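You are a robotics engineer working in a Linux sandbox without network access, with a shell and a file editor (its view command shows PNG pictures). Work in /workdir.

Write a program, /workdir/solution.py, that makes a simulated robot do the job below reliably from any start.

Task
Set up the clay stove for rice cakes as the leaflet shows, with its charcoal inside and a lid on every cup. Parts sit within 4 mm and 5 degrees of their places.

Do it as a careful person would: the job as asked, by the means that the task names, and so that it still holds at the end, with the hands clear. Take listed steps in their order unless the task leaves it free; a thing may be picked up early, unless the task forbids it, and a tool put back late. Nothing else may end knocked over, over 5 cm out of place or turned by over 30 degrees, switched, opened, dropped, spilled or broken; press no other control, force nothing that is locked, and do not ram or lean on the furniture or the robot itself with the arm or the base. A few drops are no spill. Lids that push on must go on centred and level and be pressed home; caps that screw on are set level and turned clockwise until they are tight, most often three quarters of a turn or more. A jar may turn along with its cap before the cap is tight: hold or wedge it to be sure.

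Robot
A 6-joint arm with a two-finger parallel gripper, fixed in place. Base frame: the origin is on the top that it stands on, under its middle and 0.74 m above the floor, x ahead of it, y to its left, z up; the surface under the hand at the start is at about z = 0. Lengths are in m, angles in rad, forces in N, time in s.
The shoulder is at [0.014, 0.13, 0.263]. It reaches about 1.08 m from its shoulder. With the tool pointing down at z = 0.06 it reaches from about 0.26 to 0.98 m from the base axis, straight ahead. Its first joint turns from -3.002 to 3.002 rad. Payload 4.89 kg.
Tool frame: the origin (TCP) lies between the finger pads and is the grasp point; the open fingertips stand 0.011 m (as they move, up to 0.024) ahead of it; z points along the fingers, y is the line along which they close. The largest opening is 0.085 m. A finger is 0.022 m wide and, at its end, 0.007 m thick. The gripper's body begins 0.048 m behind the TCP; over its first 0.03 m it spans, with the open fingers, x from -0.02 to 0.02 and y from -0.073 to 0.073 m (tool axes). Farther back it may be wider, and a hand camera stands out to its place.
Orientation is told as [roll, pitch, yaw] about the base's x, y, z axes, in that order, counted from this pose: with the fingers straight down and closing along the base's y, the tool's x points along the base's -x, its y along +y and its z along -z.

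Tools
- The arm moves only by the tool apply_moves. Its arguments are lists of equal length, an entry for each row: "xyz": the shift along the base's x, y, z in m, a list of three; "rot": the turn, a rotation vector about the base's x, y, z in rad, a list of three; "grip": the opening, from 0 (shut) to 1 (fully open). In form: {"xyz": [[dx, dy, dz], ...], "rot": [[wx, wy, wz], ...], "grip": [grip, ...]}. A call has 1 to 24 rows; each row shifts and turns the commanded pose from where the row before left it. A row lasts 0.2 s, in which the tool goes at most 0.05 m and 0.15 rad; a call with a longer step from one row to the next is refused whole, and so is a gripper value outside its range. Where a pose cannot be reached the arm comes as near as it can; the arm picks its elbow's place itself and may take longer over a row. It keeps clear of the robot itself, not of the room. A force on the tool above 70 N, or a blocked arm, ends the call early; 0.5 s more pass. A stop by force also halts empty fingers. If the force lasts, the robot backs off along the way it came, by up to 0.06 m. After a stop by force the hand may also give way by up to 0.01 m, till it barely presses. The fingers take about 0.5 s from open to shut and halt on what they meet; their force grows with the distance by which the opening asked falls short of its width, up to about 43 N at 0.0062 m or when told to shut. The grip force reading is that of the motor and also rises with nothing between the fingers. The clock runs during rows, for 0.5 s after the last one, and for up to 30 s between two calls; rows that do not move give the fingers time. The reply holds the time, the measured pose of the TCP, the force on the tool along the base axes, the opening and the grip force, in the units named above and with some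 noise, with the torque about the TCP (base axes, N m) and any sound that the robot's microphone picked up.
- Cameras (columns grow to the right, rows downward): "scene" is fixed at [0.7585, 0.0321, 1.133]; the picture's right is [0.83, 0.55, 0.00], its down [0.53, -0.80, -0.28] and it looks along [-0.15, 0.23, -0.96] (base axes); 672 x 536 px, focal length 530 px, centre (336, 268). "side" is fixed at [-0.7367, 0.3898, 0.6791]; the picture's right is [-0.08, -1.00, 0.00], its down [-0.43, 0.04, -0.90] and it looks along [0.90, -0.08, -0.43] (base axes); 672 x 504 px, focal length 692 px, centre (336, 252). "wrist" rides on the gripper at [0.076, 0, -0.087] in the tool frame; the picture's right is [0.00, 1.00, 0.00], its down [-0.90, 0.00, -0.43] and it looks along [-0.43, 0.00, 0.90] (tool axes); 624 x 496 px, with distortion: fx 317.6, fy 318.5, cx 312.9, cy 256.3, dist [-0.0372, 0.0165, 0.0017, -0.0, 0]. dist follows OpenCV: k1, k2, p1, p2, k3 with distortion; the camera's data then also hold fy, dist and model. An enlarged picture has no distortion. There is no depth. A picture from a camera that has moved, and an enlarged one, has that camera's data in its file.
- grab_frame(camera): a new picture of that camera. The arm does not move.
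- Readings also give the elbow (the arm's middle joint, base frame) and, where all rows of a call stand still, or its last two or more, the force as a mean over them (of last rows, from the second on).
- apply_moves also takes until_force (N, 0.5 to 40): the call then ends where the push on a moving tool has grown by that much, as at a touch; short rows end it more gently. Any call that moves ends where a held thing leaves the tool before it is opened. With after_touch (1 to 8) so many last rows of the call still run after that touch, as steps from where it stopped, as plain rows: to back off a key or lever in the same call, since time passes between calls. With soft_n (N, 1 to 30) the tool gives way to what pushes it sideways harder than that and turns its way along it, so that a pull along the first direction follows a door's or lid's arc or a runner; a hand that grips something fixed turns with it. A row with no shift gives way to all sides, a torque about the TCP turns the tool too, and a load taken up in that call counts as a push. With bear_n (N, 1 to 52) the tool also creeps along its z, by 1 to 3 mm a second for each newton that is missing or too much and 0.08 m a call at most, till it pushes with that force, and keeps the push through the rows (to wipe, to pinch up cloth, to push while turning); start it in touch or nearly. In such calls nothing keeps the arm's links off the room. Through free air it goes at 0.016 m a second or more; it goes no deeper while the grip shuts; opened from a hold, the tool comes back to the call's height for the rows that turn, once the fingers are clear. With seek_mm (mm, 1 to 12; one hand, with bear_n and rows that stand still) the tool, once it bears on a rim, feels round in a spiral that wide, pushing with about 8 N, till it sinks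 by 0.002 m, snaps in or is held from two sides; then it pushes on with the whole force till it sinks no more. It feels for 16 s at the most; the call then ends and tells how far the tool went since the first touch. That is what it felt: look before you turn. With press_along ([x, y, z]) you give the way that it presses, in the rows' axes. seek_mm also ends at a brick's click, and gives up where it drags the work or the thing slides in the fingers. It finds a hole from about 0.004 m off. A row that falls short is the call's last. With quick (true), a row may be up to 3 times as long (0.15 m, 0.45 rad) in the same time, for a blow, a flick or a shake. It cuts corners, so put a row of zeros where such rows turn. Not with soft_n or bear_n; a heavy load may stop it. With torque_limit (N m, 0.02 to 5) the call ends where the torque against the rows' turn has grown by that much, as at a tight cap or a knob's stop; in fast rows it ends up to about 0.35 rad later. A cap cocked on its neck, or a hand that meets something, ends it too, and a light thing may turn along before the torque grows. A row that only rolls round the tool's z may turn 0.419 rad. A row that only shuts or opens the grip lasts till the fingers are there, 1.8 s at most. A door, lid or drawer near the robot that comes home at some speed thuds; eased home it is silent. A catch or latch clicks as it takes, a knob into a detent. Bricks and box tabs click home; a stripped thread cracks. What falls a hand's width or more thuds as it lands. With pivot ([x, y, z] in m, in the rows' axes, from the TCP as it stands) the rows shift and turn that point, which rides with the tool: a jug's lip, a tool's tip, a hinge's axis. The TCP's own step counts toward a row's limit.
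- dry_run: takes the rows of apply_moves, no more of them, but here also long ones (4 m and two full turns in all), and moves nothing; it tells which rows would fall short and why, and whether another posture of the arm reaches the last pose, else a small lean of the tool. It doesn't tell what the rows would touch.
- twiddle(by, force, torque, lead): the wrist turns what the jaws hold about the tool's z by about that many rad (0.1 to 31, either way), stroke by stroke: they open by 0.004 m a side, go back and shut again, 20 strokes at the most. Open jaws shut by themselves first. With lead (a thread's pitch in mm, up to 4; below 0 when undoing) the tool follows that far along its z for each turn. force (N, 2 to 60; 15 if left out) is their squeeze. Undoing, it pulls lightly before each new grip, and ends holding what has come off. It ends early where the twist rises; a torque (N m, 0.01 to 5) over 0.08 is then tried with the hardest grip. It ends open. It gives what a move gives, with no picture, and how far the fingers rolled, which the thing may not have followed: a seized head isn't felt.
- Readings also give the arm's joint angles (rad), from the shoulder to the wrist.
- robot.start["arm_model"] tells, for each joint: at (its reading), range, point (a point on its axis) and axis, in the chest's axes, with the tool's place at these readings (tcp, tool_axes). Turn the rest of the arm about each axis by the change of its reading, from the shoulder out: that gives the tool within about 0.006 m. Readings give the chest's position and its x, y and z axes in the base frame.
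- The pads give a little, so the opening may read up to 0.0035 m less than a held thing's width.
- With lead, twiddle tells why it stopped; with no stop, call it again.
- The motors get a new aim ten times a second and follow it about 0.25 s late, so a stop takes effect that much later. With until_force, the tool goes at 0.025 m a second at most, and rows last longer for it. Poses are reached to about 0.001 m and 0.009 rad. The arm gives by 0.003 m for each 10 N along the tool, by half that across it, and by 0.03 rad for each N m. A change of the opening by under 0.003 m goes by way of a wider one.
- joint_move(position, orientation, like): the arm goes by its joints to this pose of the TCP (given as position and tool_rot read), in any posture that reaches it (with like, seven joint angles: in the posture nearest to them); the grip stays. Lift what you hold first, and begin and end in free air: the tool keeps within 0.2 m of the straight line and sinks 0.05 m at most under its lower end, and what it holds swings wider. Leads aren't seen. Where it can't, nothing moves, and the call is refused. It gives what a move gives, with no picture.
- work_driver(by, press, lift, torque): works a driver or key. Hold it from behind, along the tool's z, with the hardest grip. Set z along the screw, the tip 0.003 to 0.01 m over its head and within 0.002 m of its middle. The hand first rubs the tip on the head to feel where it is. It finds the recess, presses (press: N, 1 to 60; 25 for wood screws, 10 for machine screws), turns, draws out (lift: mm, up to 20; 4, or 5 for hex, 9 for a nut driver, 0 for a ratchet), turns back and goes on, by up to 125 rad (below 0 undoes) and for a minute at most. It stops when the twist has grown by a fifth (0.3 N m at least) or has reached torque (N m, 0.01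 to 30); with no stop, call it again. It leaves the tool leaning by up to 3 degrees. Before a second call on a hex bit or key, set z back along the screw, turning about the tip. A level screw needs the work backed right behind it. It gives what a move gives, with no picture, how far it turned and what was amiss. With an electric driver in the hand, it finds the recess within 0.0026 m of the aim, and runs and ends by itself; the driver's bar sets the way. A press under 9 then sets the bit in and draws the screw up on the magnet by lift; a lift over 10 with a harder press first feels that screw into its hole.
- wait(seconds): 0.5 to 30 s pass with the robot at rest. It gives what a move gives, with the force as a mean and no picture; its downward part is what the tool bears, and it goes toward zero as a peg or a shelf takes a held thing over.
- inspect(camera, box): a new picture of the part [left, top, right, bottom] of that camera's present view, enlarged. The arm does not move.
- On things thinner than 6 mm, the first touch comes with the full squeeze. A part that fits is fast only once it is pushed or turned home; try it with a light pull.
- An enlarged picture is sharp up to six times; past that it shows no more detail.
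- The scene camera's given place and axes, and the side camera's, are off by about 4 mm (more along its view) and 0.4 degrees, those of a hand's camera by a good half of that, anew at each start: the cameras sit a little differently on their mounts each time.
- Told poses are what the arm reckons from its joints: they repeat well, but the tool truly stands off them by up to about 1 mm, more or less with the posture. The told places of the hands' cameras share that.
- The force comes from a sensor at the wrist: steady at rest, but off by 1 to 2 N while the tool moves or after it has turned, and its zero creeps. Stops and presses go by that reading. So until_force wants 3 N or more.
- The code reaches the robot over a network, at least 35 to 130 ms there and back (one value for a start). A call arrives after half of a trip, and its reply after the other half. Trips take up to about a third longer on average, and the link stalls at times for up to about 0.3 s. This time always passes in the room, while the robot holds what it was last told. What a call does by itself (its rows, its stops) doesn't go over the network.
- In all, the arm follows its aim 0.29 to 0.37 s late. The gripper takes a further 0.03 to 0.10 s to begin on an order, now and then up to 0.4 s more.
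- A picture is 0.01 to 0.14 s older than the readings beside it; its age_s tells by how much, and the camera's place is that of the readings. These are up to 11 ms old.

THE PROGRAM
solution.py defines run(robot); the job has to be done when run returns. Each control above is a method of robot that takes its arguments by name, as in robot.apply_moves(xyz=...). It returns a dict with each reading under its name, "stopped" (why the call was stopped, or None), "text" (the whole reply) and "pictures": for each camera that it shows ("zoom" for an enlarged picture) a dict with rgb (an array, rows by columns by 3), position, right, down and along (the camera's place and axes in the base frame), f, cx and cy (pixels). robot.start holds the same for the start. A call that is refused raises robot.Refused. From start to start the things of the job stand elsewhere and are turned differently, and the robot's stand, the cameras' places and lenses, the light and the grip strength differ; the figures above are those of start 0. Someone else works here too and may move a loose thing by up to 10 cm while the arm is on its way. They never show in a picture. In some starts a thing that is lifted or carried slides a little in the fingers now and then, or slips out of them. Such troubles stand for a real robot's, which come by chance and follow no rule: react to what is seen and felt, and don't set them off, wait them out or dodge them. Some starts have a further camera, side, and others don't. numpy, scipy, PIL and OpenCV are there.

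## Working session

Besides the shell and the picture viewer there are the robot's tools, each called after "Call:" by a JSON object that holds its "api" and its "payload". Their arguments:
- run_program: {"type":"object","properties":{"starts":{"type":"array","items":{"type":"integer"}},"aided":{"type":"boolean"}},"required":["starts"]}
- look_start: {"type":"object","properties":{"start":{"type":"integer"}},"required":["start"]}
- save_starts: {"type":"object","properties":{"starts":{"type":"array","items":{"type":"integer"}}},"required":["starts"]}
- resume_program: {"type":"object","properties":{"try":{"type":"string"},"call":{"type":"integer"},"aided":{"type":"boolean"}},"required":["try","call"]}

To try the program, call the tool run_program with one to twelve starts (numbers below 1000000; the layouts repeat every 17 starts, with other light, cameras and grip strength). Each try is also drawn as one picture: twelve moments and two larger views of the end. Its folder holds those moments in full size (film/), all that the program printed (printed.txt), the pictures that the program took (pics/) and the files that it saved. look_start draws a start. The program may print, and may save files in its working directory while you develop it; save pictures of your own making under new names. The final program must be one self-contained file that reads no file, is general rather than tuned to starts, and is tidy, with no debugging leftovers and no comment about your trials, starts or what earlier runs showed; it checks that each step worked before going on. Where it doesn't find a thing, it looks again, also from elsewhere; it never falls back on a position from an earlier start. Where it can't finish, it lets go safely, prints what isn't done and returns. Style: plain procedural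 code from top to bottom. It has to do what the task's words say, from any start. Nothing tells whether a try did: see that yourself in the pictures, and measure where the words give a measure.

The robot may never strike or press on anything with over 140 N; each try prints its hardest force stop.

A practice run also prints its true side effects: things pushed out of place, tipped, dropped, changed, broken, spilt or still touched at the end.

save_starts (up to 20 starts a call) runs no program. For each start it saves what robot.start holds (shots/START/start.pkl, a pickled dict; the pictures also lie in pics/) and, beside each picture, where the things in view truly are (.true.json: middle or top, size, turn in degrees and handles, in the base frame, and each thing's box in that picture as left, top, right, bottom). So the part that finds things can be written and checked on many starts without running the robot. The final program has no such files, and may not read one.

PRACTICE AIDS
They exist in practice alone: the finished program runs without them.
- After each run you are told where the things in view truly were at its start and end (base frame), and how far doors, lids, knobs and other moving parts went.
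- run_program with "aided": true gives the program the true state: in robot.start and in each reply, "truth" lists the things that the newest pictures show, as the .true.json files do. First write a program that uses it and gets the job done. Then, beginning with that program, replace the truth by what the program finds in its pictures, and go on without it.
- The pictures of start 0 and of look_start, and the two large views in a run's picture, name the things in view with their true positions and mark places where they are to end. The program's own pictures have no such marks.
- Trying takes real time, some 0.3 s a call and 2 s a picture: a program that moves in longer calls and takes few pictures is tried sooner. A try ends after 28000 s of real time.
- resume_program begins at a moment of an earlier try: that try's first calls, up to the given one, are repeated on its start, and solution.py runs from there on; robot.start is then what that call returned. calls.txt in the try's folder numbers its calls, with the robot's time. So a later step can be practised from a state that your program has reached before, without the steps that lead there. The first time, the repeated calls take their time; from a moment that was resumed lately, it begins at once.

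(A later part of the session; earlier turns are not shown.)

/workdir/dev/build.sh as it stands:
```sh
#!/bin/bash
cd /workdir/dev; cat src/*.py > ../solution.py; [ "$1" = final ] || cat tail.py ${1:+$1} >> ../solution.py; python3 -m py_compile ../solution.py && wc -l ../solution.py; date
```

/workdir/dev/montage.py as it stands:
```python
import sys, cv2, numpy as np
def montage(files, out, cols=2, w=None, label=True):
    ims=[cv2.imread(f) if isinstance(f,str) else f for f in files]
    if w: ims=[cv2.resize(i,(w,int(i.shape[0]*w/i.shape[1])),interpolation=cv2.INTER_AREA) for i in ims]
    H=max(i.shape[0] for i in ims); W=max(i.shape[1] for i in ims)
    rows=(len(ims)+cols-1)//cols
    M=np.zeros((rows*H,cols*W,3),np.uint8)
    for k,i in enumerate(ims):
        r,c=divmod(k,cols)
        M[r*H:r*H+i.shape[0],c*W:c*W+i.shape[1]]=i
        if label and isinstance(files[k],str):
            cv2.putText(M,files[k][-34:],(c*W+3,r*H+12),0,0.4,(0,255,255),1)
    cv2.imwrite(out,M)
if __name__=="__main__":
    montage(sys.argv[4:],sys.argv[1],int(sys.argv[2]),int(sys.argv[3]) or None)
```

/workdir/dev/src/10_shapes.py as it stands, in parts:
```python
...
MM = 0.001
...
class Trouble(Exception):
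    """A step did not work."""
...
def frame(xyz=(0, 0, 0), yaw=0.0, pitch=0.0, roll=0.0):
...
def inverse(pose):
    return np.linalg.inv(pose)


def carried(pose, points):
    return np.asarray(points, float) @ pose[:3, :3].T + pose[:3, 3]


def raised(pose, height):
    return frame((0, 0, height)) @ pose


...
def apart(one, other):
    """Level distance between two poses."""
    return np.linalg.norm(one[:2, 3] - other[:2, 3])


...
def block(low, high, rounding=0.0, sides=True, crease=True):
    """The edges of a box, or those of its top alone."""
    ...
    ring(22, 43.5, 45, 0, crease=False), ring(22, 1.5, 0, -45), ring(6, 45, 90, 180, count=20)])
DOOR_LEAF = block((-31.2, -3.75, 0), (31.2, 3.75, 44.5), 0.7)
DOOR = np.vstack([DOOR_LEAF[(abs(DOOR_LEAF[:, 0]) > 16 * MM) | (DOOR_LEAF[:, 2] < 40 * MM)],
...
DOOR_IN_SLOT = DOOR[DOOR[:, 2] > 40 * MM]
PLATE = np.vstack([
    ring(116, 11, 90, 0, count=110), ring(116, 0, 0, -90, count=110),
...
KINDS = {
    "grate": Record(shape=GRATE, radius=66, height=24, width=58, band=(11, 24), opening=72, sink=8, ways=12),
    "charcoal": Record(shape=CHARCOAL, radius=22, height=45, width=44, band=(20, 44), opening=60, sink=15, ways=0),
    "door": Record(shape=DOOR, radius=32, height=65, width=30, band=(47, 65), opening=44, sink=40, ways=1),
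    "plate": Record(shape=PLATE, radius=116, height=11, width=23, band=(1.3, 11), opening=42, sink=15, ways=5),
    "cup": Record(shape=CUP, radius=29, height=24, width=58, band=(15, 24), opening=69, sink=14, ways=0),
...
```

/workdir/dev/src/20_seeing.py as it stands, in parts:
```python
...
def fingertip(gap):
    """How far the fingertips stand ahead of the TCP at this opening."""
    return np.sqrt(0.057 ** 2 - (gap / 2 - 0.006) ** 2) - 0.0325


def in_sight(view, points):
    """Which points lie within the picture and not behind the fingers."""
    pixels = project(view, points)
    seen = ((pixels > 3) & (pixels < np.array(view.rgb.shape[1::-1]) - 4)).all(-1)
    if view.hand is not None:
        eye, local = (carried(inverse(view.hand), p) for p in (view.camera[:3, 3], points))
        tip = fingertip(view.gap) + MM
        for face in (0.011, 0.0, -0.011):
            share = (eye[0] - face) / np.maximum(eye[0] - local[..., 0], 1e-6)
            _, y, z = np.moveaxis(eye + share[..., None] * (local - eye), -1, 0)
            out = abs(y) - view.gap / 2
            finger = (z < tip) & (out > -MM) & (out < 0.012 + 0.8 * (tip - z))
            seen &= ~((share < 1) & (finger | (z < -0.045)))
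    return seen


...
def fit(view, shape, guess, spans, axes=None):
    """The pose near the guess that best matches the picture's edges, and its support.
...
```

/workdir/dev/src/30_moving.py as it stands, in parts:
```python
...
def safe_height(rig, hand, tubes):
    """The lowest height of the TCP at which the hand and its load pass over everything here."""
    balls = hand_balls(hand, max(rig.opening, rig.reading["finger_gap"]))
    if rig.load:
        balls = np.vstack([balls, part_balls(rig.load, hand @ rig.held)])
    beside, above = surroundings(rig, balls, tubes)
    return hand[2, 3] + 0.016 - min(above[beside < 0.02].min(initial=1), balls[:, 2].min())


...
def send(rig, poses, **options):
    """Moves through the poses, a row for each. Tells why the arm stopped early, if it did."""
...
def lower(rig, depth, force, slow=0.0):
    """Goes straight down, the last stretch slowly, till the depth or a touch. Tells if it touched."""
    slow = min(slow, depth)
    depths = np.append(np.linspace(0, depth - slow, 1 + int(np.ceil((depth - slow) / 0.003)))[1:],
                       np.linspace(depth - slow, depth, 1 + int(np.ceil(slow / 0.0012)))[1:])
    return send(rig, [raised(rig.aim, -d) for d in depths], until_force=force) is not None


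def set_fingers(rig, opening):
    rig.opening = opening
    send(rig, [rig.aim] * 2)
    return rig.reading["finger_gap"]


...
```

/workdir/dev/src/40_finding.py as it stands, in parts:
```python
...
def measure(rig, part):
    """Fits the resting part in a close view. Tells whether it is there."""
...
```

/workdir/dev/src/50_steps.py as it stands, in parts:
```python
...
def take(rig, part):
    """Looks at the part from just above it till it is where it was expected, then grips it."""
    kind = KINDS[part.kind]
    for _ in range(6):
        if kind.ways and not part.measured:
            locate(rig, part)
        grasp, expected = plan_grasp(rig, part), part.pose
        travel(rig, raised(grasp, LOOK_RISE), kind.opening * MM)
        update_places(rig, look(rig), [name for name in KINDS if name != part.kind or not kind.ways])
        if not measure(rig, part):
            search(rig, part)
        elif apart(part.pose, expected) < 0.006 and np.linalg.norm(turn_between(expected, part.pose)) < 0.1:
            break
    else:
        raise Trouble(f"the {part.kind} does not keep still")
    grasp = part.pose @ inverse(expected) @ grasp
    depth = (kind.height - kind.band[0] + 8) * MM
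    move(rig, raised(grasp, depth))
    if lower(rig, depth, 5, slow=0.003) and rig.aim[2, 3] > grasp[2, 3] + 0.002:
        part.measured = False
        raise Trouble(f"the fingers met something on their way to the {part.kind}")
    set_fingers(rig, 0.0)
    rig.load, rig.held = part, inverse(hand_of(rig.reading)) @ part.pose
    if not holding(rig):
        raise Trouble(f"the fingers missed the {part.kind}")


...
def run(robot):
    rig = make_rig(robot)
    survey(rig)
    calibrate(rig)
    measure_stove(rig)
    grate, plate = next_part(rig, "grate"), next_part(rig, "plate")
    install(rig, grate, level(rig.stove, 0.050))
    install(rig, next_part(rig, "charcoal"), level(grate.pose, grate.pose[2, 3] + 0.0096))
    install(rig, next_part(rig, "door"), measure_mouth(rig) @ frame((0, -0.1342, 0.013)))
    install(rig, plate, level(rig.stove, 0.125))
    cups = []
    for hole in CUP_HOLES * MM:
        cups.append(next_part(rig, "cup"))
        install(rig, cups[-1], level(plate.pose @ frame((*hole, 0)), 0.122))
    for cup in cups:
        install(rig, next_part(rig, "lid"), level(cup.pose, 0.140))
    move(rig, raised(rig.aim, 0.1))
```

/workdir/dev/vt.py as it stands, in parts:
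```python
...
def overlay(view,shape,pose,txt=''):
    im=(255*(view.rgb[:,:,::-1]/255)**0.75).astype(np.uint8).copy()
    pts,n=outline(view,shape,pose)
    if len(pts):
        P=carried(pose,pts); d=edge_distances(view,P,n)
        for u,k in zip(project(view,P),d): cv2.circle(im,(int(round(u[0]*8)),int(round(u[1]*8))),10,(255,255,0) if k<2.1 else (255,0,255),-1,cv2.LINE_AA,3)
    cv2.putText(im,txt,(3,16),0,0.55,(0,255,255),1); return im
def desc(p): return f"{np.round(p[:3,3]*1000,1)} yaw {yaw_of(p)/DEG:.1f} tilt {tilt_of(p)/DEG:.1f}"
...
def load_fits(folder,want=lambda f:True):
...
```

View /tmp/m.jpg

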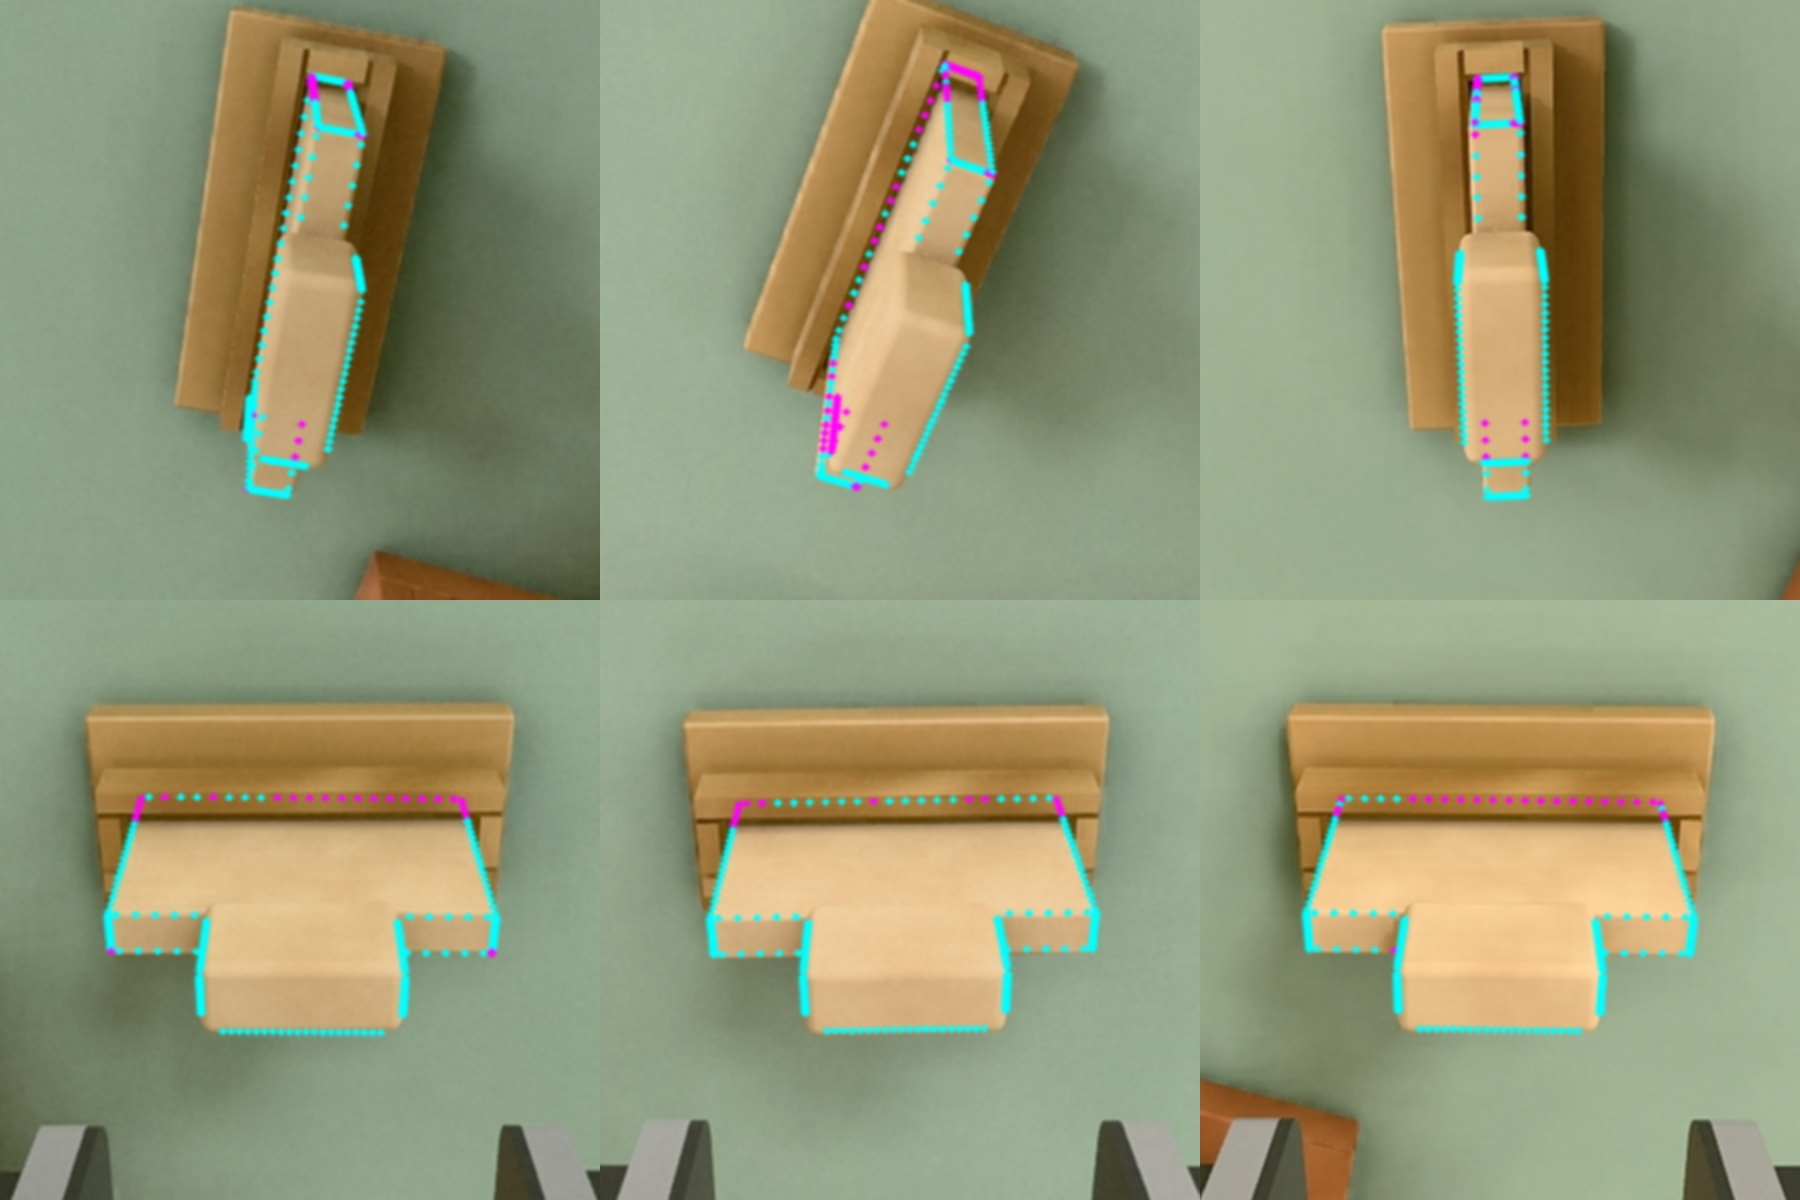

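```bash
cd /workdir/dev && python3 - <<'EOF'
p='src/10_shapes.py'; s=open(p).read()
a=s.index("DOOR_LEAF ="); b=s.index("PLATE = np")
s=s[:a]+'''DOOR_LEAF = block((-31, -3.5, 0), (31, 3.5, 46), 0.6)
DOOR_TAB = block((-15, -6, 46), (15, 6, 66.3), 2.4, crease=False)
DOOR = np.vstack([DOOR_LEAF[(abs(DOOR_LEAF[:, 0]) > 16 * MM) | (DOOR_LEAF[:, 2] < 40 * MM)],
                  DOOR_TAB[DOOR_TAB[:, 2] > 49 * MM]])
DOOR_IN_HOLDER = np.vstack([DOOR[DOOR[:, 2] > 16 * MM], block((-40, -20, -8), (40, 20, 0), 0.7, crease=False)])
DOOR_IN_SLOT = DOOR[DOOR[:, 2] > 40 * MM]
'''+s[b:]
s=s.replace("radius=32, height=65, width=30, band=(47, 65)","radius=32, height=66, width=30, band=(48, 66)")
open(p,'w').write(s)
p='src/20_seeing.py'; s=open(p).read()
a=s.index("        tip = fingertip(view.gap) + MM"); b=s.index("            seen &= ~(")
s=s[:a]+'''        tip = fingertip(view.gap)
        for face, thick, flare in ((0.011, 0.008, 0.0), (0.007, 0.014, 0.8), (-0.002, 0.014, 0.8), (-0.011, 0.014, 0.8)):
            share = (eye[0] - face) / np.maximum(eye[0] - local[..., 0], 1e-6)
            _, y, z = np.moveaxis(eye + share[..., None] * (local - eye), -1, 0)
            out = abs(y) - view.gap / 2
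            finger = (z < tip) & (out > -MM) & (out < thick + flare * (tip - z))
'''+s[b:]
open(p,'w').write(s)
EOF
cat > t4.py <<'EOF'
from vt import *
ims=[]
for run in ('009_start4','009_start2'):
  F=load_fits('/workdir/runs/'+run,lambda f:f['who']=='check_load')
  for sh in ('DOOR','CUP','LID'):
    f=next(f for f in F if f['shape']==sh); v=f['view']
    uu,vv=np.meshgrid(np.arange(624),np.arange(496)); P=carried(v.camera,np.dstack([(uu-v.centre[0])/v.focal[0],(vv-v.centre[1])/v.focal[1],np.ones(uu.shape)])*0.3)
    m=in_sight(v,P).astype(np.uint8); pose,s=fit(v,globals()[sh],f['guess'],*f['a']); im=overlay(v,globals()[sh],pose,f"{s:.2f} {desc(inverse(f['guess'])@pose)}")
    cv2.drawContours(im,cv2.findContours(m,cv2.RETR_LIST,cv2.CHAIN_APPROX_NONE)[0],-1,(0,0,255),1); ims.append(im[:496,:624])
cv2.imwrite('/tmp/m.jpg',np.vstack([np.hstack([cv2.resize(i,(624,496)) for i in ims[k:k+3]]) for k in (0,3)]))
EOF
python3 t4.py
```

```text
(no output)
```

View /tmp/m.jpg

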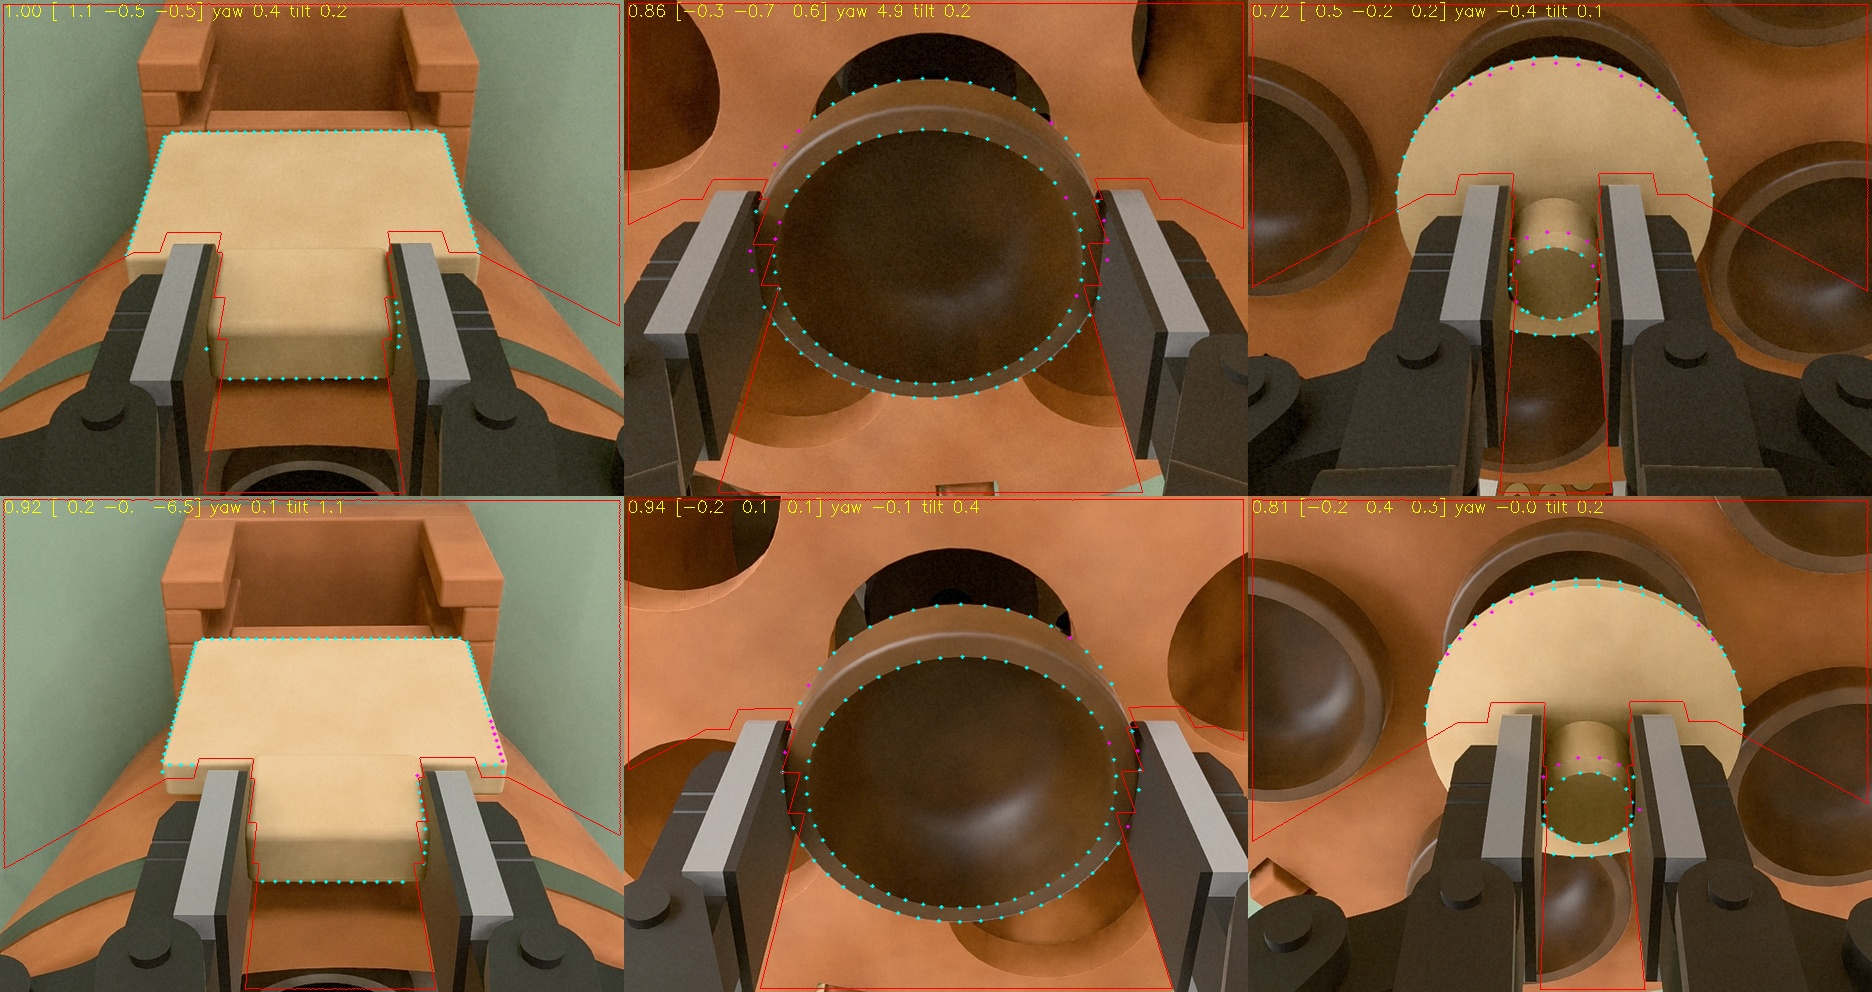

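```bash
cd /workdir/dev && python3 - <<'EOF'
def sub(p,old,new):
    s=open(p).read(); assert s.count(old)==1,(p,old,s.count(old)); open(p,'w').write(s.replace(old,new))
p='src/20_seeing.py'; s=open(p).read()
a=s.index("        tip = fingertip(view.gap)\n"); b=s.index("            seen &= ~(")
s=s[:a]+'''        for face, back, thick, flare in ((11, 1, 8, 0), (7, 5, 12.5, 0.8), (0, 1, 8, 0.5), (-11, 1, 8, 0.8)):
            share = (eye[0] - face * MM) / np.maximum(eye[0] - local[..., 0], 1e-6)
            _, y, z = np.moveaxis(eye + share[..., None] * (local - eye), -1, 0)
            out, behind = abs(y) - view.gap / 2, fingertip(view.gap) - back * MM - z
            finger = (behind > 0) & (out > -MM) & (out < thick * MM + flare * behind)
'''+s[b:]
open(p,'w').write(s)
p='src/30_moving.py'
sub(p,'''    return hand[2, 3] + 0.016 - min(above[beside < 0.02].min(initial=1), balls[:, 2].min())''',
'''    loose = max([KINDS[part.kind].height * MM for part in rig.parts if not part.placed], default=0)
    return hand[2, 3] + 0.016 - min(above[beside < 0.02].min(initial=1), balls[:, 2].min() - loose)''')
sub(p,'''    return send(rig, [raised(rig.aim, -d) for d in depths], until_force=force) is not None
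''','''    start = rig.aim
    touched = send(rig, [raised(start, -d) for d in depths], until_force=force) is not None
    rig.aim = raised(start, rig.aim[2, 3] - start[2, 3])
    return touched
''')
p='src/50_steps.py'
sub(p,'''    set_fingers(rig, 0.0)
''','''    expected = part.pose
    if not measure(rig, part) or apart(part.pose, expected) > 0.003:
        raise Trouble(f"the {part.kind} has been moved")
    set_fingers(rig, 0.0)
''')
sub(p,"frame((0, -0.1342, 0.013))","frame((0, -0.1339, 0.012))")
sub(p,"0.122))","0.1216))")
EOF
./build.sh
```

```text
1269 ../solution.py
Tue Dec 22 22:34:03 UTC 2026
```

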